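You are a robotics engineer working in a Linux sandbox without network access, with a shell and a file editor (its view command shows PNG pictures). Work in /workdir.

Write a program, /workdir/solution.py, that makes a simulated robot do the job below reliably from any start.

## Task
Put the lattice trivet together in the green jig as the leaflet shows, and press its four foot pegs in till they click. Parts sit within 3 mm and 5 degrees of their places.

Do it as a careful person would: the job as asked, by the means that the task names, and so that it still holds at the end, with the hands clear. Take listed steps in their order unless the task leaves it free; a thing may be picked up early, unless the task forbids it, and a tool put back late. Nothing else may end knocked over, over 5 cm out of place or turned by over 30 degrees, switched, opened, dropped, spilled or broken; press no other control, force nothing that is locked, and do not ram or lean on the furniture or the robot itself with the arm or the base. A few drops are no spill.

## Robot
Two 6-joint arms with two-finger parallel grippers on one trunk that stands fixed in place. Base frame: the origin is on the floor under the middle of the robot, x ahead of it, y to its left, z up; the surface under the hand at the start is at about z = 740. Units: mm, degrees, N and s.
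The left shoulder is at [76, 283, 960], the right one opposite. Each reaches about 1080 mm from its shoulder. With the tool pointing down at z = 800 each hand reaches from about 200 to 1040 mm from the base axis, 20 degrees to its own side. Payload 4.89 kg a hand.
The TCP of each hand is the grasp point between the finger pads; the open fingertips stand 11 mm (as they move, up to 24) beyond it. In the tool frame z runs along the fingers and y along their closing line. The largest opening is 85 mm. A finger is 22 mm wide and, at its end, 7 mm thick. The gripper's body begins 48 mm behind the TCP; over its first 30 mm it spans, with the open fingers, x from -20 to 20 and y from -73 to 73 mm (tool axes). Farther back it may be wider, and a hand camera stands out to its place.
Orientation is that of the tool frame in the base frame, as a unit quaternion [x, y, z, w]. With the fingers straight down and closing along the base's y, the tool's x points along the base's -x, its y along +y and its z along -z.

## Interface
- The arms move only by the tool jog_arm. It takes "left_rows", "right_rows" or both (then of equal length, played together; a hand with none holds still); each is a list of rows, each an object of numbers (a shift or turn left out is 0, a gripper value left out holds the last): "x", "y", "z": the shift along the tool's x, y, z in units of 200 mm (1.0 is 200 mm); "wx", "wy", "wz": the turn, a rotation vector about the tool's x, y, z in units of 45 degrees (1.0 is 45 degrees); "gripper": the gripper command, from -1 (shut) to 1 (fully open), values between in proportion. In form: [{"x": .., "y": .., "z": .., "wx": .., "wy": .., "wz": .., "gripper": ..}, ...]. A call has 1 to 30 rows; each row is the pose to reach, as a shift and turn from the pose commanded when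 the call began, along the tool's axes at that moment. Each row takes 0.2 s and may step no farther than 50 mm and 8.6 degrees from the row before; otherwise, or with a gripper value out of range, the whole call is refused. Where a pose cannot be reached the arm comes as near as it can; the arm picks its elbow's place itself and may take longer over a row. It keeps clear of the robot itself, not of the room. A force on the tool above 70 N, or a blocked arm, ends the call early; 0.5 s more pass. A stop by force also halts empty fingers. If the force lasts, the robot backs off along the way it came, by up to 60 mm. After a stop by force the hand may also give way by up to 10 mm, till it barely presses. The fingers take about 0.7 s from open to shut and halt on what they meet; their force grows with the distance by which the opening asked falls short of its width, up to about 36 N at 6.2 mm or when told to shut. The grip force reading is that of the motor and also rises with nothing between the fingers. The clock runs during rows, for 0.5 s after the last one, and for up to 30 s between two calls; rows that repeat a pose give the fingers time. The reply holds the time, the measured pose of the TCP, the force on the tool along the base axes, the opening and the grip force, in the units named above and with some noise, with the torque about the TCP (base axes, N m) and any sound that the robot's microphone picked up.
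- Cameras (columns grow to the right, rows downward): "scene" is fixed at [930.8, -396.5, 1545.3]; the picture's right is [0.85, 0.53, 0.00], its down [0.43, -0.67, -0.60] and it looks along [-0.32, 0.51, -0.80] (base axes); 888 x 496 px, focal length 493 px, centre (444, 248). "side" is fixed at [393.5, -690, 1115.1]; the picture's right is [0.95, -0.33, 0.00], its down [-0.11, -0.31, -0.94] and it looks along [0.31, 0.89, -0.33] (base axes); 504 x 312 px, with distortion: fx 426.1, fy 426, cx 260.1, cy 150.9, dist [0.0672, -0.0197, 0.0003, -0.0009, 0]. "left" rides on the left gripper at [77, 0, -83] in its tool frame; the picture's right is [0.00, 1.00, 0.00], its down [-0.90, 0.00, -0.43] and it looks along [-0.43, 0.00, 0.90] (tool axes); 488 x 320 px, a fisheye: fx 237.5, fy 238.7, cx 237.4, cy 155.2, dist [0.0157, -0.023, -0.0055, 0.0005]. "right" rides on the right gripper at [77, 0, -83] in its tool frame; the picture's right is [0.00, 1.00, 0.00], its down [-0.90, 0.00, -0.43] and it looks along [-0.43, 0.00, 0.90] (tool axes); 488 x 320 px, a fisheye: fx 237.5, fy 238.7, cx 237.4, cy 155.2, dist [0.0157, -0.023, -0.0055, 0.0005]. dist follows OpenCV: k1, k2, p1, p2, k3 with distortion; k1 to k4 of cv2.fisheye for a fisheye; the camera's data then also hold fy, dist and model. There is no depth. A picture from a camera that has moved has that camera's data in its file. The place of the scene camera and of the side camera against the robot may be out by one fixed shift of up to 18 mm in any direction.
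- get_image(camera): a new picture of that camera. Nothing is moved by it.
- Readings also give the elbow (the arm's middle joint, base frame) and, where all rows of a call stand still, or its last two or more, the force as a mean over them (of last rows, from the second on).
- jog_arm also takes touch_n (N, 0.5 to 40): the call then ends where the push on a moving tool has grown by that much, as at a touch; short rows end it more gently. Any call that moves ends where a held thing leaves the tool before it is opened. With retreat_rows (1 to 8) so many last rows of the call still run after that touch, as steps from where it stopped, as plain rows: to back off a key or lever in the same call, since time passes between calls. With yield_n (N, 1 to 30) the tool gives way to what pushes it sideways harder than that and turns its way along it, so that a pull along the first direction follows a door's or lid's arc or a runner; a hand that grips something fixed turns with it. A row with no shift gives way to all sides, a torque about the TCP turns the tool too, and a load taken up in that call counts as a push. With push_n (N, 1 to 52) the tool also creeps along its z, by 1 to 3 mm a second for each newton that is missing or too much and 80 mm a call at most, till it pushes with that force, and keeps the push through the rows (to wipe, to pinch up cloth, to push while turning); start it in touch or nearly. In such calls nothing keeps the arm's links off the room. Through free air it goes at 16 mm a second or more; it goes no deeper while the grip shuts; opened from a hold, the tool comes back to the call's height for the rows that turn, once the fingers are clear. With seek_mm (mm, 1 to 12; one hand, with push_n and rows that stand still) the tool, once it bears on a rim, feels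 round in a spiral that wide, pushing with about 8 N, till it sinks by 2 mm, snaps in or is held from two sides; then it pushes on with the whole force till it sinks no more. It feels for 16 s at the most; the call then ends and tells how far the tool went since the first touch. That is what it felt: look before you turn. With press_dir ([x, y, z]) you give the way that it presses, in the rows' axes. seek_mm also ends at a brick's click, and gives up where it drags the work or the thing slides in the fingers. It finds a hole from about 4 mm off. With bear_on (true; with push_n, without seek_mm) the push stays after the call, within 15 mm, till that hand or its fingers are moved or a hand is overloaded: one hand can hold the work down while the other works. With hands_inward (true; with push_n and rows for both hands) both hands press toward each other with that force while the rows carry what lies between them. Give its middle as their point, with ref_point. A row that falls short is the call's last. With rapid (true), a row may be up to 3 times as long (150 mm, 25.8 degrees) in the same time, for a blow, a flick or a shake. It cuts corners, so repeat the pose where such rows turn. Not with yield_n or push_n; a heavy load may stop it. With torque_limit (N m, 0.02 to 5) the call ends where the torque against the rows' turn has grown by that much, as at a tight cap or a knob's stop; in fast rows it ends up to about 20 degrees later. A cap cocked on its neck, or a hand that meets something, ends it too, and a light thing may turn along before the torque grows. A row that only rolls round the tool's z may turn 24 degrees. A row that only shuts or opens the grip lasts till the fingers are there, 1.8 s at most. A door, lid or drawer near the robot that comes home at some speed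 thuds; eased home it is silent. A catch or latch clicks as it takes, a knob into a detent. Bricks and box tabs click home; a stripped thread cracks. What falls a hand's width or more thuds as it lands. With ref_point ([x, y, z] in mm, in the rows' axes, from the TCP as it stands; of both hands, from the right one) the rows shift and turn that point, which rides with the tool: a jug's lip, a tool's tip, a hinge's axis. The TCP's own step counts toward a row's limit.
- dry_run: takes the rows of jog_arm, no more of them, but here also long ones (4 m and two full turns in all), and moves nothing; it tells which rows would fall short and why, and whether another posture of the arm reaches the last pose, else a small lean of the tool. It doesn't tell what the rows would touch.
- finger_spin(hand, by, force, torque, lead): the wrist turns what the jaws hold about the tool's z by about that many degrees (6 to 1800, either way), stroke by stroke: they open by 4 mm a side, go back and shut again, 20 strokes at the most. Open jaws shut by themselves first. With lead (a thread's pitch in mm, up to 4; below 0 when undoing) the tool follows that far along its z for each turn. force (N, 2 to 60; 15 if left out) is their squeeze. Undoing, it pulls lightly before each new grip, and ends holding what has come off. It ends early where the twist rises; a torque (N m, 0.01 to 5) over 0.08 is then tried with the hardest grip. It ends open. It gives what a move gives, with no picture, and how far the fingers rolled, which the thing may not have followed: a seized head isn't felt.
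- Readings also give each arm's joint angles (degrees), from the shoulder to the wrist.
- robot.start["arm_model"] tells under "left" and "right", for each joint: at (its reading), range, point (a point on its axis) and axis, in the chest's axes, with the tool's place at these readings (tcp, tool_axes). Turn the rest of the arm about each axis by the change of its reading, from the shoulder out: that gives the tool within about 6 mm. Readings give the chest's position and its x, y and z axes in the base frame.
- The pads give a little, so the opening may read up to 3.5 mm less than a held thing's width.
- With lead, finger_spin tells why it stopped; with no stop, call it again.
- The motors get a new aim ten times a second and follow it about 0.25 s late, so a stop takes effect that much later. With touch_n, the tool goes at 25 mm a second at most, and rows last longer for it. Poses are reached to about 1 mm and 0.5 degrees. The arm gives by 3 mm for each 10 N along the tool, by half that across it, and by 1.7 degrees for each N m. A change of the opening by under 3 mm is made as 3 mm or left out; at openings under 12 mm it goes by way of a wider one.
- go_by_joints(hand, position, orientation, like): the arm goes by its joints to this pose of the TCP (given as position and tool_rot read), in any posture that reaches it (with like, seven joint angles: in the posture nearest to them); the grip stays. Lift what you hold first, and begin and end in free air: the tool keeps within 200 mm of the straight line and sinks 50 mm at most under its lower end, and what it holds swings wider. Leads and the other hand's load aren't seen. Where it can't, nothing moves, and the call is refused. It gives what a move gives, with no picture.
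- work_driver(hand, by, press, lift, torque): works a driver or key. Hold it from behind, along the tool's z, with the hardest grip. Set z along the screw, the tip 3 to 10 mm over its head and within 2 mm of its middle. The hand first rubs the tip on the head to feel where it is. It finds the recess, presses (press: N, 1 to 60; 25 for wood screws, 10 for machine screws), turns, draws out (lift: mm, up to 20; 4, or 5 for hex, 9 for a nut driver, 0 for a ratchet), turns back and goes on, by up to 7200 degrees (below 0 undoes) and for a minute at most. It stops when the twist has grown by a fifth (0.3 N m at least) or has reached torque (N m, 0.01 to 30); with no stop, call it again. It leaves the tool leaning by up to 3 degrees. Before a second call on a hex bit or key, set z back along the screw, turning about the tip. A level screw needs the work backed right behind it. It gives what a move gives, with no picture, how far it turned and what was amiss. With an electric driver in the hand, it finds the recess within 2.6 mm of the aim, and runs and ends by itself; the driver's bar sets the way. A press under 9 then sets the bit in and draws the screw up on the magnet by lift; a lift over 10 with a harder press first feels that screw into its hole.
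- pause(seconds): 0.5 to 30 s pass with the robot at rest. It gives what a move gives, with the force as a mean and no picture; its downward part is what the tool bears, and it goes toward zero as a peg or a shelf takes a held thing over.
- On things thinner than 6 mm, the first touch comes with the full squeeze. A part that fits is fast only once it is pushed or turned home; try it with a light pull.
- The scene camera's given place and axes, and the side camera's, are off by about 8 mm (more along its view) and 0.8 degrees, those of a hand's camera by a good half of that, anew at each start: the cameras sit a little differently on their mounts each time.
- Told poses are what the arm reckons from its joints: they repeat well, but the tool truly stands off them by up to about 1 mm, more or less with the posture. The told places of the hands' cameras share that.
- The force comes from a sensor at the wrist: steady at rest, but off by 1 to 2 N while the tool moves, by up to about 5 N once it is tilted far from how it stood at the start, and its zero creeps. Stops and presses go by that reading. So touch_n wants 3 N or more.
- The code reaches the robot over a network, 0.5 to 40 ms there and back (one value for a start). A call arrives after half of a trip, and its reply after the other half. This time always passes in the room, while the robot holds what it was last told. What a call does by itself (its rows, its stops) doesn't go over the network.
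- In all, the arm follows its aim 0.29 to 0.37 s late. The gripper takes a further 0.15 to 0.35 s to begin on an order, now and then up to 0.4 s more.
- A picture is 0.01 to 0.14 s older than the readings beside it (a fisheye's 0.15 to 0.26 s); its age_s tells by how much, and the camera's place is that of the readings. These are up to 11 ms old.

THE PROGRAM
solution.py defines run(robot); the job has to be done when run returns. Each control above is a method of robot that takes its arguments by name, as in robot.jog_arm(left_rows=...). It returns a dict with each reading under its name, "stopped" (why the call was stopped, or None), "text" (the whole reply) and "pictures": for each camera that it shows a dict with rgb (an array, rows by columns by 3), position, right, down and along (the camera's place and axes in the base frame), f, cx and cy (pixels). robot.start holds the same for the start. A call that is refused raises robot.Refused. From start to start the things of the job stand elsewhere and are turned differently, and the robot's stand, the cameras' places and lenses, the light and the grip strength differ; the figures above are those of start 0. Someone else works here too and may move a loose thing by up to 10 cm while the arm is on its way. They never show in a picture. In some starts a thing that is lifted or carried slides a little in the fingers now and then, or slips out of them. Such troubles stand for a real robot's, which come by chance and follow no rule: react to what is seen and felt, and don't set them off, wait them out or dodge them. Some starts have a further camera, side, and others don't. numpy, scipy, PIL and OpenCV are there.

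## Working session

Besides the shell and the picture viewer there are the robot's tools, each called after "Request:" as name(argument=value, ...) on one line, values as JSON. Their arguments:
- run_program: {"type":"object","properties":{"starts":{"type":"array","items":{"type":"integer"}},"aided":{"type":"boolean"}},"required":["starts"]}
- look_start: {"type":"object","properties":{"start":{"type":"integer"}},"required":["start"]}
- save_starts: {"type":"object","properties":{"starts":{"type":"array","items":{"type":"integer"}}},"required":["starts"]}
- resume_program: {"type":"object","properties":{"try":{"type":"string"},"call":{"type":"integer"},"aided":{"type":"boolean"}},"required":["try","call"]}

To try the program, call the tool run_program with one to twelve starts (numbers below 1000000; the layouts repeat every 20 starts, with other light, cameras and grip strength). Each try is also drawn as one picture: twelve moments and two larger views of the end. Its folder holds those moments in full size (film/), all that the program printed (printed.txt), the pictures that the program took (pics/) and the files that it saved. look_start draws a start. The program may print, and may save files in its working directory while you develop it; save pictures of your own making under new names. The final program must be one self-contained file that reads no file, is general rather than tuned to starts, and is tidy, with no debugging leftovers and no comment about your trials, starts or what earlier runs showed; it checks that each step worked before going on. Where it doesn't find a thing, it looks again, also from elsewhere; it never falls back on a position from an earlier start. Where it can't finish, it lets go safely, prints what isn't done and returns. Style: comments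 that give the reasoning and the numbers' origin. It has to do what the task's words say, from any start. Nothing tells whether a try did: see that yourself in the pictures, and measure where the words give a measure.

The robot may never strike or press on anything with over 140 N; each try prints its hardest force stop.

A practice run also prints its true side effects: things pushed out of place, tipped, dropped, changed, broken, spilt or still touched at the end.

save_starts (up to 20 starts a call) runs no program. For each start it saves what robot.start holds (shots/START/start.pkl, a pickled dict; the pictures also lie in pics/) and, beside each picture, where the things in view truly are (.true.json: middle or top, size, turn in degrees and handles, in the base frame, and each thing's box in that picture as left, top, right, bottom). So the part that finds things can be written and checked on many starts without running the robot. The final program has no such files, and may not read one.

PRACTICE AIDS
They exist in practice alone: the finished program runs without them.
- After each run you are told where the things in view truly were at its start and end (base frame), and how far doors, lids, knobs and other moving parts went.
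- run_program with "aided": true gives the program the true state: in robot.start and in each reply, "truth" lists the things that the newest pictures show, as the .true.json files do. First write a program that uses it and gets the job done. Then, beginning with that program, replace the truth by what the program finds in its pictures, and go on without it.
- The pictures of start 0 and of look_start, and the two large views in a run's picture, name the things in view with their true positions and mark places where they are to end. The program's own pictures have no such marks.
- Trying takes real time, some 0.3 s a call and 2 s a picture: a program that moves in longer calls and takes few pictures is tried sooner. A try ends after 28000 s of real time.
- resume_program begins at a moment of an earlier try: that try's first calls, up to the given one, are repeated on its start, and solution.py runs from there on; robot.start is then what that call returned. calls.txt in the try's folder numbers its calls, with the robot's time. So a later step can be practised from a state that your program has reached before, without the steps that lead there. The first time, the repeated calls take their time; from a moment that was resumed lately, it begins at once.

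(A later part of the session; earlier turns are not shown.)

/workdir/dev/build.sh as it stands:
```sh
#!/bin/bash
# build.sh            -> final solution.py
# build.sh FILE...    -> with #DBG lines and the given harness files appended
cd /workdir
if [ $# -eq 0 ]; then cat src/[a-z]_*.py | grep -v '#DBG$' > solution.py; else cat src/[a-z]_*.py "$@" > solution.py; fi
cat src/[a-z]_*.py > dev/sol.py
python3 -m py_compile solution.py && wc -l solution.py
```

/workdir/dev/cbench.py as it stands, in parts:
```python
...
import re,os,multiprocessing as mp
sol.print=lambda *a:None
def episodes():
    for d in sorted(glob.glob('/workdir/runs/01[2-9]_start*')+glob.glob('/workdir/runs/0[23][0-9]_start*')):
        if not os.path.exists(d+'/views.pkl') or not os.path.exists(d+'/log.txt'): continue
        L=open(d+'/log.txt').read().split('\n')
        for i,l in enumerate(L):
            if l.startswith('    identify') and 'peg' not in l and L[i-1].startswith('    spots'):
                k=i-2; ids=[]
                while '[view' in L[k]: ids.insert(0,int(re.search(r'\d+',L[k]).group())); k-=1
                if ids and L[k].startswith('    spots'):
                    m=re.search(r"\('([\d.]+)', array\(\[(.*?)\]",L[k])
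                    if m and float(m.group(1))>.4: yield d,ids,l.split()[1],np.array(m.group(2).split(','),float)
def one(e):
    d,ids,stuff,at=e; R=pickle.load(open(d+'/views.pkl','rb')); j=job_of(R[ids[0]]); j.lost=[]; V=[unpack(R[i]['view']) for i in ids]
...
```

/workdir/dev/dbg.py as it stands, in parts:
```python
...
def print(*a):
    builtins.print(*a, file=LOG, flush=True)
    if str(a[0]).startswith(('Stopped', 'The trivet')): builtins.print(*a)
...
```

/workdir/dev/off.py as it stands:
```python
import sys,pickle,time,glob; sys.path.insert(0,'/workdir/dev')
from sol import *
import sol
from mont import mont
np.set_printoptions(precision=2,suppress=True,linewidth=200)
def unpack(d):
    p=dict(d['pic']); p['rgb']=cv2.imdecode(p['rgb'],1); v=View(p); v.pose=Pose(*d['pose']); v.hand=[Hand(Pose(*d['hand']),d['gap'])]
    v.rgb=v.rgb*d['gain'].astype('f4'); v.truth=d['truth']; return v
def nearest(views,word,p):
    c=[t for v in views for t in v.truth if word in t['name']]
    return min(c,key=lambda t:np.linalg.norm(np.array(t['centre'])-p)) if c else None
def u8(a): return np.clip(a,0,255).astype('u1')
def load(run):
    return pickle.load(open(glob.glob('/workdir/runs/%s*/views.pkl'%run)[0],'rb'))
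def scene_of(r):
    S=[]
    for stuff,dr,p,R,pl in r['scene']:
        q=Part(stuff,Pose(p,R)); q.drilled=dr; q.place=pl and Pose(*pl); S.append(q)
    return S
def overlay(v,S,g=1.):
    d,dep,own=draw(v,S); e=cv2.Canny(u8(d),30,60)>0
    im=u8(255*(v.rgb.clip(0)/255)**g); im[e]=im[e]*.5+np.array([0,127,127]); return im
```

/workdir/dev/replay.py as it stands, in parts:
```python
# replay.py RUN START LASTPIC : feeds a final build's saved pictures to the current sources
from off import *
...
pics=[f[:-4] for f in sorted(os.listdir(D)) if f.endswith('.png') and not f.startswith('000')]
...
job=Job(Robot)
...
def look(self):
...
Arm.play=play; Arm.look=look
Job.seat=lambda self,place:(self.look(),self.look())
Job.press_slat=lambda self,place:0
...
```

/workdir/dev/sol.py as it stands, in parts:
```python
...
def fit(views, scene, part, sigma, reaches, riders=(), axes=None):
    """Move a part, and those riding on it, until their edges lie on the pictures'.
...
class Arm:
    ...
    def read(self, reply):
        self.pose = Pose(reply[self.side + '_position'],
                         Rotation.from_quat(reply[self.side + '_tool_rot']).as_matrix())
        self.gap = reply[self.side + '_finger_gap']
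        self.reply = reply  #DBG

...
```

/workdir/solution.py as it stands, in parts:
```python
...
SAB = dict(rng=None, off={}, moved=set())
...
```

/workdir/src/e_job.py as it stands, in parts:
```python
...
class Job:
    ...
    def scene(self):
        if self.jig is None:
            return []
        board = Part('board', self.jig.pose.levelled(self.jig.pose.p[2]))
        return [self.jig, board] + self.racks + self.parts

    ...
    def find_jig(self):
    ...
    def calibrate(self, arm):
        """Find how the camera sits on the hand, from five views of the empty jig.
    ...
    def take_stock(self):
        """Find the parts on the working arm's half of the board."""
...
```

Request:
run_program(starts=[220,221,222,223,224,225,226,227], aided=true)

```text
start 220: the program ran to its end; ended at 823 s after 405 calls; force stops 0; side effects: none; picture: runs/032_start220/film.png
truly, at the start (base frame, mm): drilled walnut slat middle [646.0, 315.0, 769.0], turned -88.0 degrees; drilled maple slat middle [702.0, -175.0, 769.0], turned -92.0 degrees; plain walnut slat middle [590.0, 315.0, 769.0], turned -89.0 degrees; plain maple slat middle [758.0, -175.0, 769.0], turned -91.0 degrees; plain walnut slat middle [758.0, 315.0, 769.0], turned -91.0 degrees; plain maple slat middle [646.0, -175.0, 769.0], turned -89.0 degrees; drilled walnut slat middle [702.0, 315.0, 769.0], turned -92.0 degrees; drilled maple slat middle [590.0, -175.0, 769.0], turned -88.0 degrees; foot peg middle [808.0, 145.0, 774.0], turned -90.0 degrees; foot peg middle [808.0, 95.0, 774.0], turned -90.0 degrees; foot peg middle [808.0, 45.0, 774.0], turned -90.0 degrees; foot peg middle [808.0, -5.0, 774.0], turned -90.0 degrees; trivet jig middle [653.0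, 70.0, 766.0], turned -90.0 degrees; trivet kit board middle [695.0, 70.0, 757.0], turned -90.0 degrees
truly, at the end (base frame, mm): drilled walnut slat middle [585.0, 70.0, 778.0], turned -90.0 degrees; drilled maple slat middle [654.0, 1.0, 777.0], turned 180.0 degrees; plain walnut slat middle [631.0, 70.0, 777.0], turned -90.0 degrees; plain maple slat middle [654.0, 47.0, 777.0], turned 180.0 degrees; plain walnut slat middle [677.0, 70.0, 777.0], turned -90.0 degrees; plain maple slat middle [654.0, 93.0, 777.0], turned 180.0 degrees; drilled walnut slat middle [723.0, 70.0, 778.0], turned -90.0 degrees; drilled maple slat middle [654.0, 139.0, 777.0], turned 180.0 degrees; foot peg middle [723.0, 139.0, 785.0], turned -90.0 degrees; foot peg middle [585.0, 140.0, 785.0], turned -90.0 degrees; foot peg middle [585.0, 2.0, 785.0], turned -90.0 degrees; foot peg middle [723.0, 1.0, 785.0], turned -90.0 degrees; oak drawer pull middle [405.0, -640.0, 754.0], turned 87.0 degrees; walnut candle block middle [485.0, -650.0, 754.0], turned 98.0 degrees; beech door wedge middle [570.0, -640.0, 754.0], turned 94.0 degrees; trivet jig middle [654.0, 70.0, 766.0], turned -90.0 degrees
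The trivet is together and its four pegs are home.

start 221: the program ran to its end; ended at 785 s after 387 calls; force stops 0; side effects: none; picture: runs/032_start221/film.png
truly, at the start (base frame, mm): drilled walnut slat middle [646.0, 265.0, 769.0], turned -88.0 degrees; drilled maple slat middle [702.0, -225.0, 769.0], turned -92.0 degrees; plain walnut slat middle [590.0, 265.0, 769.0], turned -89.0 degrees; plain maple slat middle [758.0, -225.0, 769.0], turned -91.0 degrees; plain walnut slat middle [758.0, 265.0, 769.0], turned -91.0 degrees; plain maple slat middle [646.0, -225.0, 769.0], turned -89.0 degrees; drilled walnut slat middle [702.0, 265.0, 769.0], turned -92.0 degrees; drilled maple slat middle [590.0, -225.0, 769.0], turned -88.0 degrees; foot peg middle [808.0, 95.0, 774.0], turned -90.0 degrees; foot peg middle [808.0, 45.0, 774.0], turned -90.0 degrees; foot peg middle [808.0, -5.0, 774.0], turned -90.0 degrees; foot peg middle [808.0, -55.0, 774.0], turned -90.0 degrees; trivet jig middle [653.0, 20.0, 766.0], turned -90.0 degrees; trivet kit board middle [695.0, 20.0, 757.0], turned -90.0 degrees
truly, at the end (base frame, mm): drilled walnut slat middle [586.0, 19.0, 778.0], turned -90.0 degrees; drilled maple slat middle [654.0, 88.0, 777.0], turned -180.0 degrees; plain walnut slat middle [631.0, 20.0, 777.0], turned -90.0 degrees; plain maple slat middle [654.0, -4.0, 777.0], turned -180.0 degrees; plain walnut slat middle [677.0, 20.0, 777.0], turned -90.0 degrees; plain maple slat middle [654.0, 42.0, 777.0], turned -180.0 degrees; drilled walnut slat middle [723.0, 20.0, 778.0], turned -90.0 degrees; drilled maple slat middle [655.0, -50.0, 777.0], turned 0.0 degrees; foot peg middle [723.0, 89.0, 785.0],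 turned -90.0 degrees; foot peg middle [586.0, 88.0, 785.0], turned -91.0 degrees; foot peg middle [586.0, -50.0, 785.0], turned -90.0 degrees; foot peg middle [723.0, -49.0, 785.0], turned -91.0 degrees; oak drawer pull middle [405.0, -690.0, 754.0], turned 87.0 degrees; walnut candle block middle [485.0, -700.0, 754.0], turned 98.0 degrees; beech door wedge middle [570.0, -690.0, 754.0], turned 94.0 degrees
The trivet is together and its four pegs are home.

start 222: the program ran to its end; ended at 833 s after 395 calls; force stops 0; side effects: none; picture: runs/032_start222/film.png
truly, at the start (base frame, mm): drilled walnut slat middle [646.0, 315.0, 769.0], turned -88.0 degrees; drilled maple slat middle [702.0, -175.0, 769.0], turned -92.0 degrees; plain walnut slat middle [590.0, 315.0, 769.0], turned -89.0 degrees; plain maple slat middle [758.0, -175.0, 769.0], turned -91.0 degrees; plain walnut slat middle [758.0, 315.0, 769.0], turned -91.0 degrees; plain maple slat middle [646.0, -175.0, 769.0], turned -89.0 degrees; drilled walnut slat middle [702.0, 315.0, 769.0], turned -92.0 degrees; drilled maple slat middle [590.0, -175.0, 769.0], turned -88.0 degrees; foot peg middle [808.0, 145.0, 774.0], turned -90.0 degrees; foot peg middle [808.0, 95.0, 774.0], turned -90.0 degrees; foot peg middle [808.0, 45.0, 774.0], turned -90.0 degrees; foot peg middle [808.0, -5.0, 774.0], turned -90.0 degrees; trivet jig middle [653.0, 70.0, 766.0], turned -90.0 degrees; trivet kit board middle [695.0, 70.0, 757.0], turned -90.0 degrees
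truly, at the end (base frame, mm): drilled walnut slat middle [584.0, 69.0, 778.0], turned -90.0 degrees; drilled maple slat middle [652.0, 139.0, 777.0], turned -180.0 degrees; plain walnut slat middle [630.0, 70.0, 777.0], turned -90.0 degrees; plain maple slat middle [653.0, 47.0, 777.0], turned -180.0 degrees; plain walnut slat middle [676.0, 70.0, 777.0], turned -90.0 degrees; plain maple slat middle [652.0, 93.0, 777.0], turned -180.0 degrees; drilled walnut slat middle [722.0, 70.0, 778.0], turned -90.0 degrees; drilled maple slat middle [653.0, 1.0, 777.0], turned 0.0 degrees; foot peg middle [721.0, 139.0, 785.0], turned -90.0 degrees; foot peg middle [583.0, 138.0, 785.0], turned -90.0 degrees; foot peg middle [584.0, 0.0, 785.0], turned -89.0 degrees; foot peg middle [722.0, 1.0, 785.0], turned -90.0 degrees; oak drawer pull middle [405.0, -640.0, 754.0], turned 87.0 degrees; walnut candle block middle [485.0, -650.0, 754.0], turned 98.0 degrees; beech door wedge middle [570.0, -640.0, 754.0], turned 94.0 degrees; trivet jig middle [653.0, 70.0, 766.0], turned -90.0 degrees
The trivet is together and its four pegs are home.

start 223: the program ran to its end; ended at 754 s after 372 calls; force stops 0; side effects: none; picture: runs/032_start223/film.png
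truly, at the start (base frame, mm): drilled walnut slat middle [696.0, 265.0, 769.0], turned -88.0 degrees; drilled maple slat middle [752.0, -225.0, 769.0], turned -92.0 degrees; plain walnut slat middle [640.0, 265.0, 769.0], turned -89.0 degrees; plain maple slat middle [808.0, -225.0, 769.0], turned -91.0 degrees; plain walnut slat middle [808.0, 265.0, 769.0], turned -91.0 degrees; plain maple slat middle [696.0, -225.0, 769.0], turned -89.0 degrees; drilled walnut slat middle [752.0, 265.0, 769.0], turned -92.0 degrees; drilled maple slat middle [640.0, -225.0, 769.0], turned -88.0 degrees; foot peg middle [858.0, 95.0, 774.0], turned -90.0 degrees; foot peg middle [858.0, 45.0, 774.0], turned -90.0 degrees; foot peg middle [858.0, -5.0, 774.0], turned -90.0 degrees; foot peg middle [858.0, -55.0, 774.0], turned -90.0 degrees; trivet jig middle [703.0, 20.0, 766.0], turned -90.0 degrees; trivet kit board middle [745.0, 20.0, 757.0], turned -90.0 degrees
truly, at the end (base frame, mm): drilled walnut slat middle [635.0, 19.0, 778.0], turned -90.0 degrees; drilled maple slat middle [704.0, 88.0, 777.0], turned 180.0 degrees; plain walnut slat middle [681.0, 20.0, 777.0], turned -90.0 degrees; plain maple slat middle [704.0, -4.0, 777.0], turned 180.0 degrees; plain walnut slat middle [727.0, 19.0, 777.0], turned -90.0 degrees; plain maple slat middle [704.0, 42.0, 777.0], turned 0.0 degrees; drilled walnut slat middle [773.0, 19.0, 778.0], turned -90.0 degrees; drilled maple slat middle [704.0, -50.0, 777.0], turned 0.0 degrees; foot peg middle [773.0, 88.0, 785.0], turned -91.0 degrees; foot peg middle [635.0, 88.0, 785.0], turned -90.0 degrees; foot peg middle [635.0, -50.0, 785.0], turned -90.0 degrees; foot peg middle [773.0, -50.0, 785.0], turned -90.0 degrees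; oak drawer pull middle [455.0, -690.0, 754.0], turned 87.0 degrees; walnut candle block middle [535.0, -700.0, 754.0], turned 98.0 degrees; beech door wedge middle [620.0, -690.0, 754.0], turned 94.0 degrees
The trivet is together and its four pegs are home.

start 224: the program ran to its end; ended at 754 s after 372 calls; force stops 0; side effects: none; picture: runs/032_start224/film.png
truly, at the start (base frame, mm): drilled walnut slat middle [596.0, 265.0, 769.0], turned -88.0 degrees; drilled maple slat middle [652.0, -225.0, 769.0], turned -92.0 degrees; plain walnut slat middle [540.0, 265.0, 769.0], turned -89.0 degrees; plain maple slat middle [708.0, -225.0, 769.0], turned -91.0 degrees; plain walnut slat middle [708.0, 265.0, 769.0], turned -91.0 degrees; plain maple slat middle [596.0, -225.0, 769.0], turned -89.0 degrees; drilled walnut slat middle [652.0, 265.0, 769.0], turned -92.0 degrees; drilled maple slat middle [540.0, -225.0, 769.0], turned -88.0 degrees; foot peg middle [758.0, 95.0, 774.0], turned -90.0 degrees; foot peg middle [758.0, 45.0, 774.0], turned -90.0 degrees; foot peg middle [758.0, -5.0, 774.0], turned -90.0 degrees; foot peg middle [758.0, -55.0, 774.0], turned -90.0 degrees; trivet jig middle [603.0, 20.0, 766.0], turned -90.0 degrees; trivet kit board middle [645.0, 20.0, 757.0], turned -90.0 degrees
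truly, at the end (base frame, mm): drilled walnut slat middle [534.0, 20.0, 778.0], turned -90.0 degrees; drilled maple slat middle [603.0, 88.0, 777.0], turned 180.0 degrees; plain walnut slat middle [580.0, 19.0, 777.0], turned -90.0 degrees; plain maple slat middle [603.0, -4.0, 777.0], turned 180.0 degrees; plain walnut slat middle [626.0, 19.0, 777.0], turned -90.0 degrees; plain maple slat middle [603.0, 42.0, 777.0], turned 0.0 degrees; drilled walnut slat middle [672.0, 19.0, 778.0], turned -90.0 degrees; drilled maple slat middle [603.0, -50.0, 777.0], turned 0.0 degrees; foot peg middle [672.0, 88.0, 785.0], turned -90.0 degrees; foot peg middle [534.0, 89.0, 785.0], turned -90.0 degrees; foot peg middle [534.0, -49.0, 785.0], turned -90.0 degrees; foot peg middle [672.0, -50.0, 785.0], turned -89.0 degrees; walnut candle block middle [435.0, -700.0, 754.0], turned 98.0 degrees; oak drawer pull middle [355.0, -690.0, 754.0], turned 87.0 degrees; beech door wedge middle [520.0, -690.0, 754.0], turned 94.0 degrees
The trivet is together and its four pegs are home.

start 225: the program ran to its end; ended at 883 s after 423 calls; force stops 0; side effects: none; picture: runs/032_start225/film.png
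truly, at the start (base frame, mm): drilled walnut slat middle [646.0, 315.0, 769.0], turned -88.0 degrees; drilled maple slat middle [702.0, -175.0, 769.0], turned -92.0 degrees; plain walnut slat middle [590.0, 315.0, 769.0], turned -89.0 degrees; plain maple slat middle [758.0, -175.0, 769.0], turned -91.0 degrees; plain walnut slat middle [758.0, 315.0, 769.0], turned -91.0 degrees; plain maple slat middle [646.0, -175.0, 769.0], turned -89.0 degrees; drilled walnut slat middle [702.0, 315.0, 769.0], turned -92.0 degrees; drilled maple slat middle [590.0, -175.0, 769.0], turned -88.0 degrees; foot peg middle [808.0, 145.0, 774.0], turned -90.0 degrees; foot peg middle [808.0, 95.0, 774.0], turned -90.0 degrees; foot peg middle [808.0, 45.0, 774.0], turned -90.0 degrees; foot peg middle [808.0, -5.0, 774.0], turned -90.0 degrees; trivet jig middle [653.0, 70.0, 766.0], turned -90.0 degrees; trivet kit board middle [695.0, 70.0, 757.0], turned -90.0 degrees
truly, at the end (base frame, mm): drilled walnut slat middle [585.0, 71.0, 778.0], turned -90.0 degrees; drilled maple slat middle [654.0, 140.0, 777.0], turned -180.0 degrees; plain walnut slat middle [631.0, 70.0, 777.0], turned -90.0 degrees; plain maple slat middle [654.0, 48.0, 777.0], turned 180.0 degrees; plain walnut slat middle [677.0, 70.0, 777.0], turned -90.0 degrees; plain maple slat middle [654.0, 94.0, 777.0], turned -180.0 degrees; drilled walnut slat middle [723.0, 71.0, 778.0], turned -90.0 degrees; drilled maple slat middle [654.0, 1.0, 777.0], turned 0.0 degrees; foot peg middle [723.0, 140.0, 785.0], turned -90.0 degrees; foot peg middle [585.0, 2.0, 785.0], turned -90.0 degrees; foot peg middle [585.0, 139.0, 785.0], turned -89.0 degrees; foot peg middle [723.0, 2.0, 785.0], turned -90.0 degrees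; oak drawer pull middle [405.0, -640.0, 754.0], turned 87.0 degrees; walnut candle block middle [485.0, -650.0, 754.0], turned 98.0 degrees; beech door wedge middle [570.0, -640.0, 754.0], turned 94.0 degrees; trivet jig middle [654.0, 70.0, 766.0], turned -90.0 degrees
The trivet is together and its four pegs are home.

start 226: the program ran to its end; ended at 786 s after 387 calls; force stops 0; side effects: none; picture: runs/032_start226/film.png
truly, at the start (base frame, mm): drilled walnut slat middle [646.0, 265.0, 769.0], turned -88.0 degrees; drilled maple slat middle [702.0, -225.0, 769.0], turned -92.0 degrees; plain walnut slat middle [590.0, 265.0, 769.0], turned -89.0 degrees; plain maple slat middle [758.0, -225.0, 769.0], turned -91.0 degrees; plain walnut slat middle [758.0, 265.0, 769.0], turned -91.0 degrees; plain maple slat middle [646.0, -225.0, 769.0], turned -89.0 degrees; drilled walnut slat middle [702.0, 265.0, 769.0], turned -92.0 degrees; drilled maple slat middle [590.0, -225.0, 769.0], turned -88.0 degrees; foot peg middle [808.0, 95.0, 774.0], turned -90.0 degrees; foot peg middle [808.0, 45.0, 774.0], turned -90.0 degrees; foot peg middle [808.0, -5.0, 774.0], turned -90.0 degrees; foot peg middle [808.0, -55.0, 774.0], turned -90.0 degrees; trivet jig middle [653.0, 20.0, 766.0], turned -90.0 degrees; trivet kit board middle [695.0, 20.0, 757.0], turned -90.0 degrees
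truly, at the end (base frame, mm): drilled walnut slat middle [585.0, 20.0, 778.0], turned -90.0 degrees; drilled maple slat middle [654.0, 89.0, 777.0], turned -180.0 degrees; plain walnut slat middle [631.0, 21.0, 777.0], turned -90.0 degrees; plain maple slat middle [654.0, -2.0, 777.0], turned -180.0 degrees; plain walnut slat middle [677.0, 21.0, 777.0], turned -90.0 degrees; plain maple slat middle [654.0, 44.0, 777.0], turned -180.0 degrees; drilled walnut slat middle [723.0, 21.0, 778.0], turned -90.0 degrees; drilled maple slat middle [654.0, -48.0, 777.0], turned 0.0 degrees; foot peg middle [723.0, 90.0, 785.0], turned -90.0 degrees; foot peg middle [585.0, 89.0, 785.0], turned -90.0 degrees; foot peg middle [585.0, -49.0, 785.0], turned -90.0 degrees; foot peg middle [723.0, -48.0, 785.0], turned -90.0 degrees; oak drawer pull middle [405.0, -690.0, 754.0], turned 87.0 degrees; walnut candle block middle [485.0, -700.0, 754.0], turned 98.0 degrees; beech door wedge middle [570.0, -690.0, 754.0], turned 94.0 degrees
The trivet is together and its four pegs are home.

start 227: the program ran to its end; ended at 812 s after 401 calls; force stops 0; side effects: none; picture: runs/032_start227/film.png
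truly, at the start (base frame, mm): drilled walnut slat middle [646.0, 265.0, 769.0], turned -88.0 degrees; drilled maple slat middle [702.0, -225.0, 769.0], turned -92.0 degrees; plain walnut slat middle [590.0, 265.0, 769.0], turned -89.0 degrees; plain maple slat middle [758.0, -225.0, 769.0], turned -91.0 degrees; plain walnut slat middle [758.0, 265.0, 769.0], turned -91.0 degrees; plain maple slat middle [646.0, -225.0, 769.0], turned -89.0 degrees; drilled walnut slat middle [702.0, 265.0, 769.0], turned -92.0 degrees; drilled maple slat middle [590.0, -225.0, 769.0], turned -88.0 degrees; foot peg middle [808.0, 95.0, 774.0], turned -90.0 degrees; foot peg middle [808.0, 45.0, 774.0], turned -90.0 degrees; foot peg middle [808.0, -5.0, 774.0], turned -90.0 degrees; foot peg middle [808.0, -55.0, 774.0], turned -90.0 degrees; trivet jig middle [653.0, 20.0, 766.0], turned -90.0 degrees; trivet kit board middle [695.0, 20.0, 757.0], turned -90.0 degrees
truly, at the end (base frame, mm): drilled walnut slat middle [585.0, 21.0, 778.0], turned -90.0 degrees; drilled maple slat middle [654.0, 90.0, 777.0], turned -180.0 degrees; plain walnut slat middle [631.0, 21.0, 777.0], turned -90.0 degrees; plain maple slat middle [654.0, -2.0, 777.0], turned -180.0 degrees; plain walnut slat middle [677.0, 21.0, 777.0], turned -90.0 degrees; plain maple slat middle [654.0, 44.0, 777.0], turned -180.0 degrees; drilled walnut slat middle [723.0, 21.0, 778.0], turned -90.0 degrees; drilled maple slat middle [654.0, -48.0, 777.0], turned 0.0 degrees; foot peg middle [723.0, 90.0, 785.0], turned -90.0 degrees; foot peg middle [585.0, -48.0, 785.0], turned -91.0 degrees; foot peg middle [585.0, 90.0, 785.0], turned -90.0 degrees; foot peg middle [723.0, -48.0, 785.0], turned -90.0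 degrees; oak drawer pull middle [405.0, -690.0, 754.0], turned 87.0 degrees; walnut candle block middle [485.0, -700.0, 754.0], turned 98.0 degrees; beech door wedge middle [570.0, -690.0, 754.0], turned 94.0 degrees
The trivet is together and its four pegs are home.
```

```bash
cd /workdir; for d in runs/032_start*; do echo "# $d"; awk '/SABOTAGE aim/{printf "\n  aim %s%s%s :", $3,$4,$5} /== foot/{p=1} p&&/lower/{printf " %s",$2} p&&/touch/{printf " [t%s/%s %s]",$2,$3,$5} /again/{printf "\n  ! %s",$0} /SABOTAGE move/{printf "\n  %s",$0; m=1} m&&/identify/{printf " -> %s %s", $3, substr($0,index($0,"err"),24); m=0}' $d/log.txt | grep -v "not where"; echo; done | cut -c1-210
```

```text
# runs/032_start220

      SABOTAGE move [ 4.1 61.8  0. ]
      SABOTAGE move [ 17.3 -62.4   0. ]
  aim [2.41.70. : 17.1 17.2 17.0 17.2 17.0 10.9 [t0/0 7.1]
  aim [0.51.70. : 17.1 17.0 17.2 17.3 17.1 10.4 [t0/0 6.9]
  aim [-0.3-1.50. : 9.6 [t0/0 5.3]
  aim [0.31.40. : 5.5 [t0/0 5.3]

# runs/032_start221

      SABOTAGE move [ 6.1 59.7  0. ]
      SABOTAGE move [-20.2 -58.6   0. ]
  aim [-1.91.10. : 16.6 9.5 [t0/0 5.7]
  aim [2.7-0.5 : 16.0 15.9 15.9 14.5 9.0 [t0/0 5.2]
  aim [-0.51.70. : 16.6 16.8 16.6 16.7 16.7 16.7 9.8 [t0/0 5.9]
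  aim [-1.1-1.10. : 16.3 9.5 [t0/0 5.7]

# runs/032_start222

      SABOTAGE move [-47.  -24.2   0. ]
      SABOTAGE move [ 69.6 -34.6   0. ]
  aim [-2.61.40. : 16.8 9.9 [t0/0 5.8]
  aim [-0.3-1.40. : 4.9 [t0/0 4.9]
  aim [-2.1-1.70. : 16.8 15.7 9.6 [t0/0 5.9]
  aim [-0.8-2.20. : 15.6 15.5 9.9 [t0/0 6.1]

# runs/032_start223

      SABOTAGE move [82.   1.8  0. ]
      SABOTAGE move [ 53.1 -15.1   0. ]
  aim [0.9-2.8 : 16.6 16.5 15.4 9.4 [t0/0 5.4]
  aim [-1.9-0.40. : 16.4 9.4 [t0/0 5.3]
  aim [-1.6-0.70. : 10.3 [t0/0 10.2] [t0/2.5 4.7]
  aim [-2.20.20. : 16.7 9.4 [t0/0 5.2]

# runs/032_start224

      SABOTAGE move [-27.1  72.8   0. ]
      SABOTAGE move [ 52.  -68.7   0. ]
  aim [-1.50.90. : 9.7 [t0/0 6.7]
  aim [2.7-0.2 : 16.8 16.8 16.5 16.6 9.9 [t0/0 5.5]
  aim [0.4-1.5 : 10.2 [t0/0 6.6]
  aim [-2.6-0.10. : 16.8 9.7 [t0/0 5.9]

# runs/032_start225

      SABOTAGE move [ 5.6 56.6  0. ]
  ! the plain walnut slat slipped out of the fingers; trying again
      SABOTAGE move [ 22.  -47.6   0. ]
  aim [-2.10.40. : 16.5 10.1 [t0/0 5.8]
  aim [1.6-0.9 : 16.9 17.4 17.4 10.1 [t0/0 5.9]
  aim [0.91.70. : 16.5 16.4 16.3 16.5 15.5 9.3 [t0/0 5.3]
  aim [1.70.10. : 5.1 [t0/0 4.4]

# runs/032_start226

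      SABOTAGE move [89.5 -2.6  0. ]
      SABOTAGE move [-26.2 -90.8   0. ]
  aim [-2.30.50. : 16.5 9.4 [t0/0 6.0]
  aim [-1.21.80. : 14.8 14.0 16.9 16.6 16.6 16.5 9.5 [t0/0 5.8]
  aim [2.41.80. : 15.5 16.5 16.4 16.6 9.6 [t0/0 6.1]
  aim [1.2-1.1 : 14.2 16.5 16.4 9.4 [t0/0 5.0]

# runs/032_start227

      SABOTAGE move [-21.1  97.5   0. ]
      SABOTAGE move [ 24.7 -85.1   0. ]
  aim [-2.3-1.0. : 16.7 5.1 [t0/0 5.1]
  aim [-1.40.50. : 17.0 9.9 [t0/0 6.3]
  aim [2.31.70. : 16.2 16.3 16.1 16.2 8.9 [t0/0 5.6]
  aim [1.22.10. : 16.1 16.2 16.2 16.3 16.1 8.9 [t0/0 5.4]
```

```bash
cd /workdir; for d in runs/032_start*; do awk -v d=$d '/again/{m=1} m&&/identify/{print d, $2, $3, substr($0,index($0,"err"),24); m=0}' $d/log.txt; done; grep -c "again" runs/032_start*/log.txt | tr '\n' ' '; grep -h "again" runs/032_start*/log.txt | sort | uniq -c
```

```text
runs/032_start220 walnut 0.94 err [-0.1 -0.   0.2] tt 
runs/032_start220 maple 0.67 err [-0.3 -0.6  0.2] tt 
runs/032_start220 maple 0.72 err [-0.2 -0.3 -0.2] tt 
runs/032_start221 walnut 0.84 err [ 0.  -0.2  0.2] tt 
runs/032_start221 maple 0.64 err [-0.1 -1.4  0.2] tt 
runs/032_start222 walnut 0.87 err [ 0.   0.1 -0. ] tt 
runs/032_start222 walnut 0.88 err [-0.1  0.5  0.2] tt 
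runs/032_start222 maple 0.74 err [ 0.2  1.  -0. ] tt 
runs/032_start223 walnut 0.83 err [-0.1 -0.4 -0.1] tt 
runs/032_start223 maple 0.72 err [-0.  -0.7 -0.6] tt 
runs/032_start224 walnut 0.86 err [-1.1 -0.4  0.1] tt 
runs/032_start224 maple 0.75 err [ 0.1 -0.1 -0.7] tt 
runs/032_start225 walnut 0.96 err [-0.2  0.2  0.4] tt 
runs/032_start225 walnut 0.89 err [-0.6 -0.4  0.6] tt 
runs/032_start225 maple 0.73 err [-0.6 -0.1 -1.4] tt 
runs/032_start225 maple 0.72 err [-0.3 -0.8 -1.7] tt 
runs/032_start226 walnut 0.87 err [-0.  -0.3  0.6] tt 
runs/032_start226 maple 0.74 err [ 0.4 -0.6 -0.4] tt 
runs/032_start227 walnut 0.93 err [-0.   0.2  0.7] tt 
runs/032_start227 walnut 0.82 err [0.4 0.2 0.8] tt 0 r
runs/032_start227 maple 0.68 err [ 0.1  0.  -0.4] tt 
runs/032_start220/log.txt:3 runs/032_start221/log.txt:2 runs/032_start222/log.txt:3 runs/032_start223/log.txt:2 runs/032_start224/log.txt:2 runs/032_start225/log.txt:4 runs/032_start226/log.txt:2 runs/032_start227/log.txt:3       2 the drilled maple slat is not where it was; trying again
      7 the drilled walnut slat is not where it was; trying again
      8 the plain maple slat is not where it was; trying again
      3 the plain walnut slat is not where it was; trying again
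      1 the plain walnut slat slipped out of the fingers; trying again
```

Request:
save_starts(starts=[211])

```text
shots/211: start.pkl, pics/000_scene.true.json, pics/000_right.true.json, pics/000_left.true.json, pics/000_side.true.json
```

```bash
cd /workdir/dev; sleep 15; python3 - <<'E'
s=open('replay.py').read()
s=s[:s.index('Job.seat=')]+'''
sol.print=lambda *a:None
job.find_jig()
for arm in sorted(job.arms,key=lambda a:a is not job.arm):
    job.calibrate(arm); job.take_stock()
j0=job.jig.pose; job.parts=[]; A={a.side:a for a in job.arms}; T={}
while pics:
    name=pics[0]; job.arm=A[name.split('_')[1]]; job.arm.gap=30; job.arm.load=None
    import io,contextlib
    with contextlib.redirect_stdout(io.StringIO()): v=job.look()
    job.jig.pose=j0; s=fit([v],job.scene(),job.jig,(5,5,.3,.1,.1,1),(8,4,2))
    if s>.3: print(name,'%.2f'%s,np.round((job.jig.pose.p-j0.p)[:2],1),end=' | ')
'''
open('track.py','w').write(s)
E
OMP_NUM_THREADS=1 python3 track.py 029 211 999 | grep -v "^  *\[" | fold -w 200; grep -v "jog_arm$\|get_image$" ../runs/029_start211/calls.txt | head
```

```text
057_left 0.71 [ 0.6 -1.1] | 059_left 0.72 [ 0.5 -0.9] | 086_left 0.62 [ 0.6 -0.6] | 088_left 0.65 [ 0.5 -0.5] | 112_left 0.76 [ 0.5 -1. ] | 114_left 0.78 [-1.  -0.4] | 116_left 0.96 [-0.6  2. ] | 119_
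left 0.77 [-0.8 -0.4] | 121_left 0.94 [ 1.4 -0.5] | 125_left 0.90 [1.  2.3] | 127_left 0.73 [-0.5 -0.1] | 130_left 0.78 [ 1.1 -0.7] | 142_left 0.71 [ 0.2 -4.6] | 144_left 0.69 [-0.4 -4.6] | 146_left 0
.81 [ 0.6 -3.9] | 148_left 0.68 [-0.2 -4.6] | 151_left 0.77 [ 1.  -5.1] | 154_left 0.90 [ 0.5 -2.1] | 157_left 0.75 [-0.7 -4.4] | 159_left 0.69 [ 0.5 -4.8] | 162_left 0.81 [ 0.  -4.2] | 167_left 0.76 
[-0.  -4.1] | 169_left 0.59 [ 0.3 -4.6] | 171_left 0.60 [ 0.3 -4.6] | 197_left 0.48 [ 0.4 -4.4] | 199_left 0.48 [ 0.4 -4.4] | 224_left 0.41 [ 0.7 -4.5] | 226_left 0.43 [ 0.6 -4.3] | 251_right 0.31 [ 0
.4 -3.8] | 253_right 0.33 [ 0.3 -3.8] | 
```

```bash
cd /workdir/runs/029_start211; ls pics/*.png | sed 's/.*\///;s/.png//' | sed -n 28,52p | tr '\n' ' '; sed -n 100,122p calls.txt | tr '\n' ';'; cd pics; python3 - <<'E'
import cv2,numpy as np
ids='125 127 130 142 144 146 151 154 162'.split()
ims=[]
for i in ids:
    im=cv2.imread(i+'_left.png'); im=np.uint8(255*(im/255.)**.75); cv2.putText(im,i,(5,15),0,.6,(0,255,255),2); ims.append(im)
cv2.imwrite('/tmp/a.png',np.vstack([np.hstack(ims[k:k+3]) for k in range(0,9,3)]))
E
```

```text
108_left 112_left 114_left 116_left 119_left 121_left 125_left 127_left 130_left 133_left 142_left 144_left 146_left 148_left 151_left 154_left 157_left 159_left 162_left 167_left 169_left 171_left 190_left 197_left 199_left 100 209.1 s jog_arm;101 209.1 s get_image;102 213.8 s jog_arm;103 213.8 s get_image;104 218.6 s jog_arm;105 218.6 s get_image;106 233.2 s jog_arm;107 233.2 s get_image;108 234.7 s jog_arm;109 236.6 s jog_arm;110 238.0 s jog_arm;111 242.7 s jog_arm;112 244.0 s jog_arm;113 244.9 s jog_arm;114 250.0 s jog_arm;115 250.0 s get_image;116 251.9 s jog_arm;117 251.9 s get_image;118 257.2 s jog_arm;119 257.2 s get_image;120 261.9 s jog_arm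;121 261.9 s get_image;122 266.6 s jog_arm;
```

View /tmp/a.png

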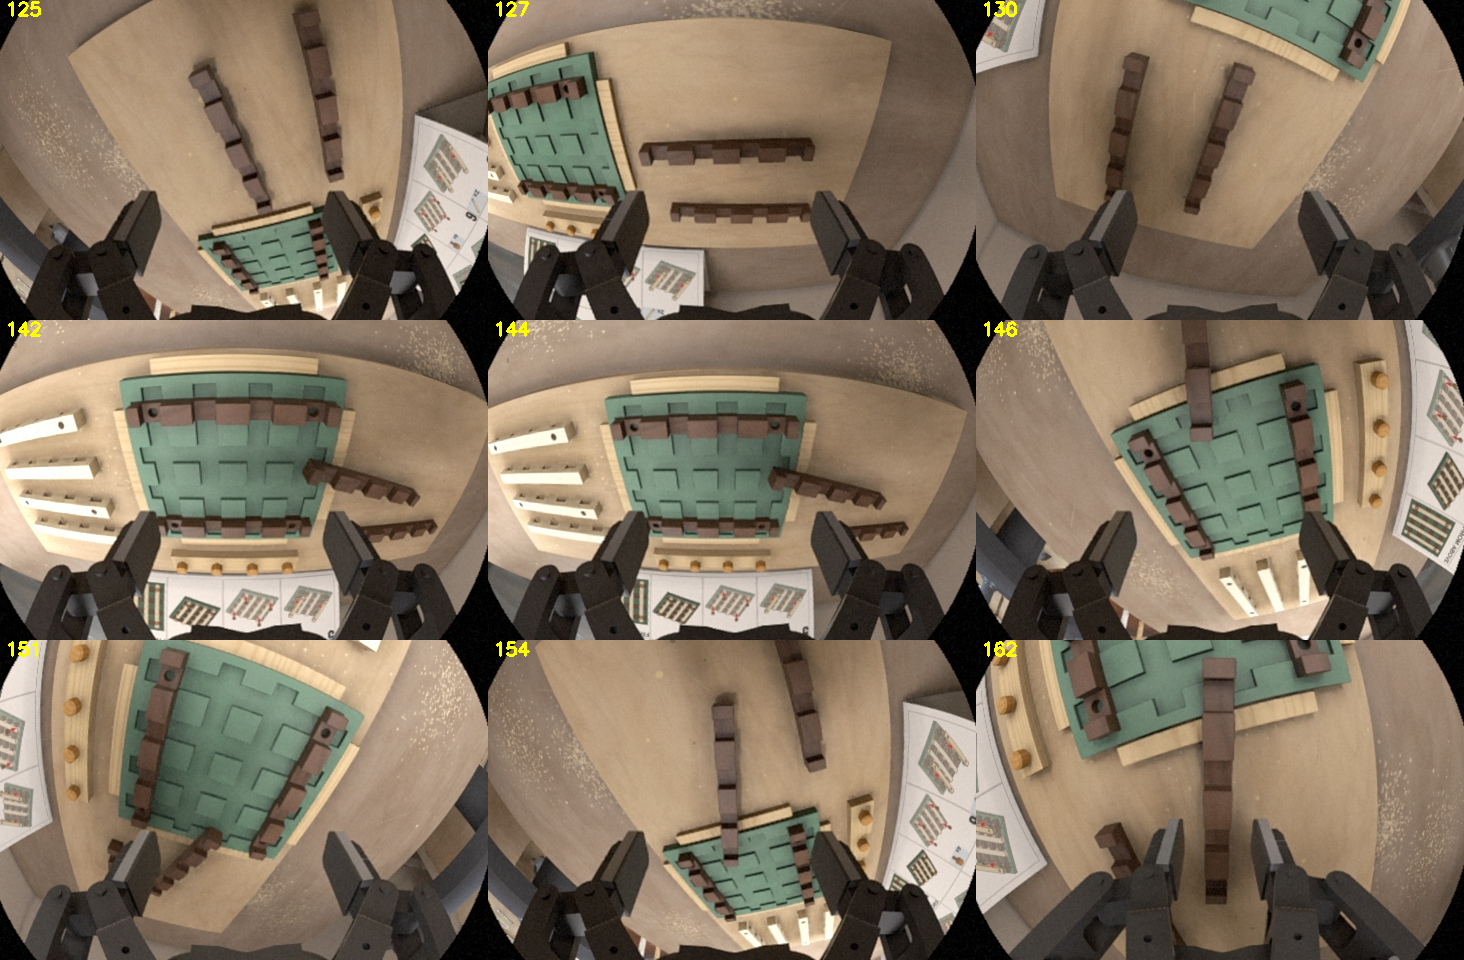

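```bash
cd /workdir; dev/build.sh; grep -c "DBG\|SAB" solution.py; awk 'length>100' solution.py | wc -l; cp solution.py /tmp/solution_033.py; rm -rf /tmp/src_033; cp -r src /tmp/src_033; diff /tmp/solution_029.py solution.py
```

```text
1826 solution.py
0
0
1482,1483c1482,1485
<                     closer = self.views_of(top.p, 70 if stuff == 'peg' else 130)
<                     for top in candidates(closer, top.p, 40)[:1]:
---
>                     # The area has to hold all of the part, with some of its surroundings.
>                     height, half = (70, 40) if stuff == 'peg' else (130, LENGTH / 2 + 50)
>                     closer = self.views_of(top.p, height)
>                     for top in candidates(closer, top.p, half)[:1]:
1593a1596,1617
>     def lower(self, tool):
>         """Let the held part down toward a tool pose. Gives how far above that it touches."""
>         arm = self.arm
>         over = tool.raised(ENTRY[arm.load.stuff] + 4)
>         arm.go(arm.aim.raised(max(over.p[2] - arm.aim.p[2], 0)), over, step=3)
>         arm.feel(tool.raised(-3), 6)
>         return arm.pose.p[2] - tool.p[2]
> 
>     def find_hole(self, tool):
>         """Set the held peg down here and all round till it sinks in, or else where it got lowest.
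> 
>         Rubbing its flat tip over the rim would tip it in the fingers. Its bevel leads it
>         in from about 1 mm off, so the spots are 2 mm apart.
>         """
>         ring = [Pose(tool.p + 2 * turn(z=angle)[:, 0], tool.R) for angle in range(0, 360, 60)]
>         heights = {}
>         for spot in [tool] + ring:
>             heights[spot] = self.lower(spot)
>             if heights[spot] < STEM_LENGTH - 4:     # past the bevel
>                 return
>         self.lower(min(heights, key=heights.get))
> 
1605,1606c1629,1632
<             arm.go(tool.raised(entry + 4), step=3)
<             arm.feel(tool.raised(-3), 6)
---
>             if part.stuff == 'peg':
>                 self.find_hole(tool)
>             else:
>                 self.lower(tool)
```

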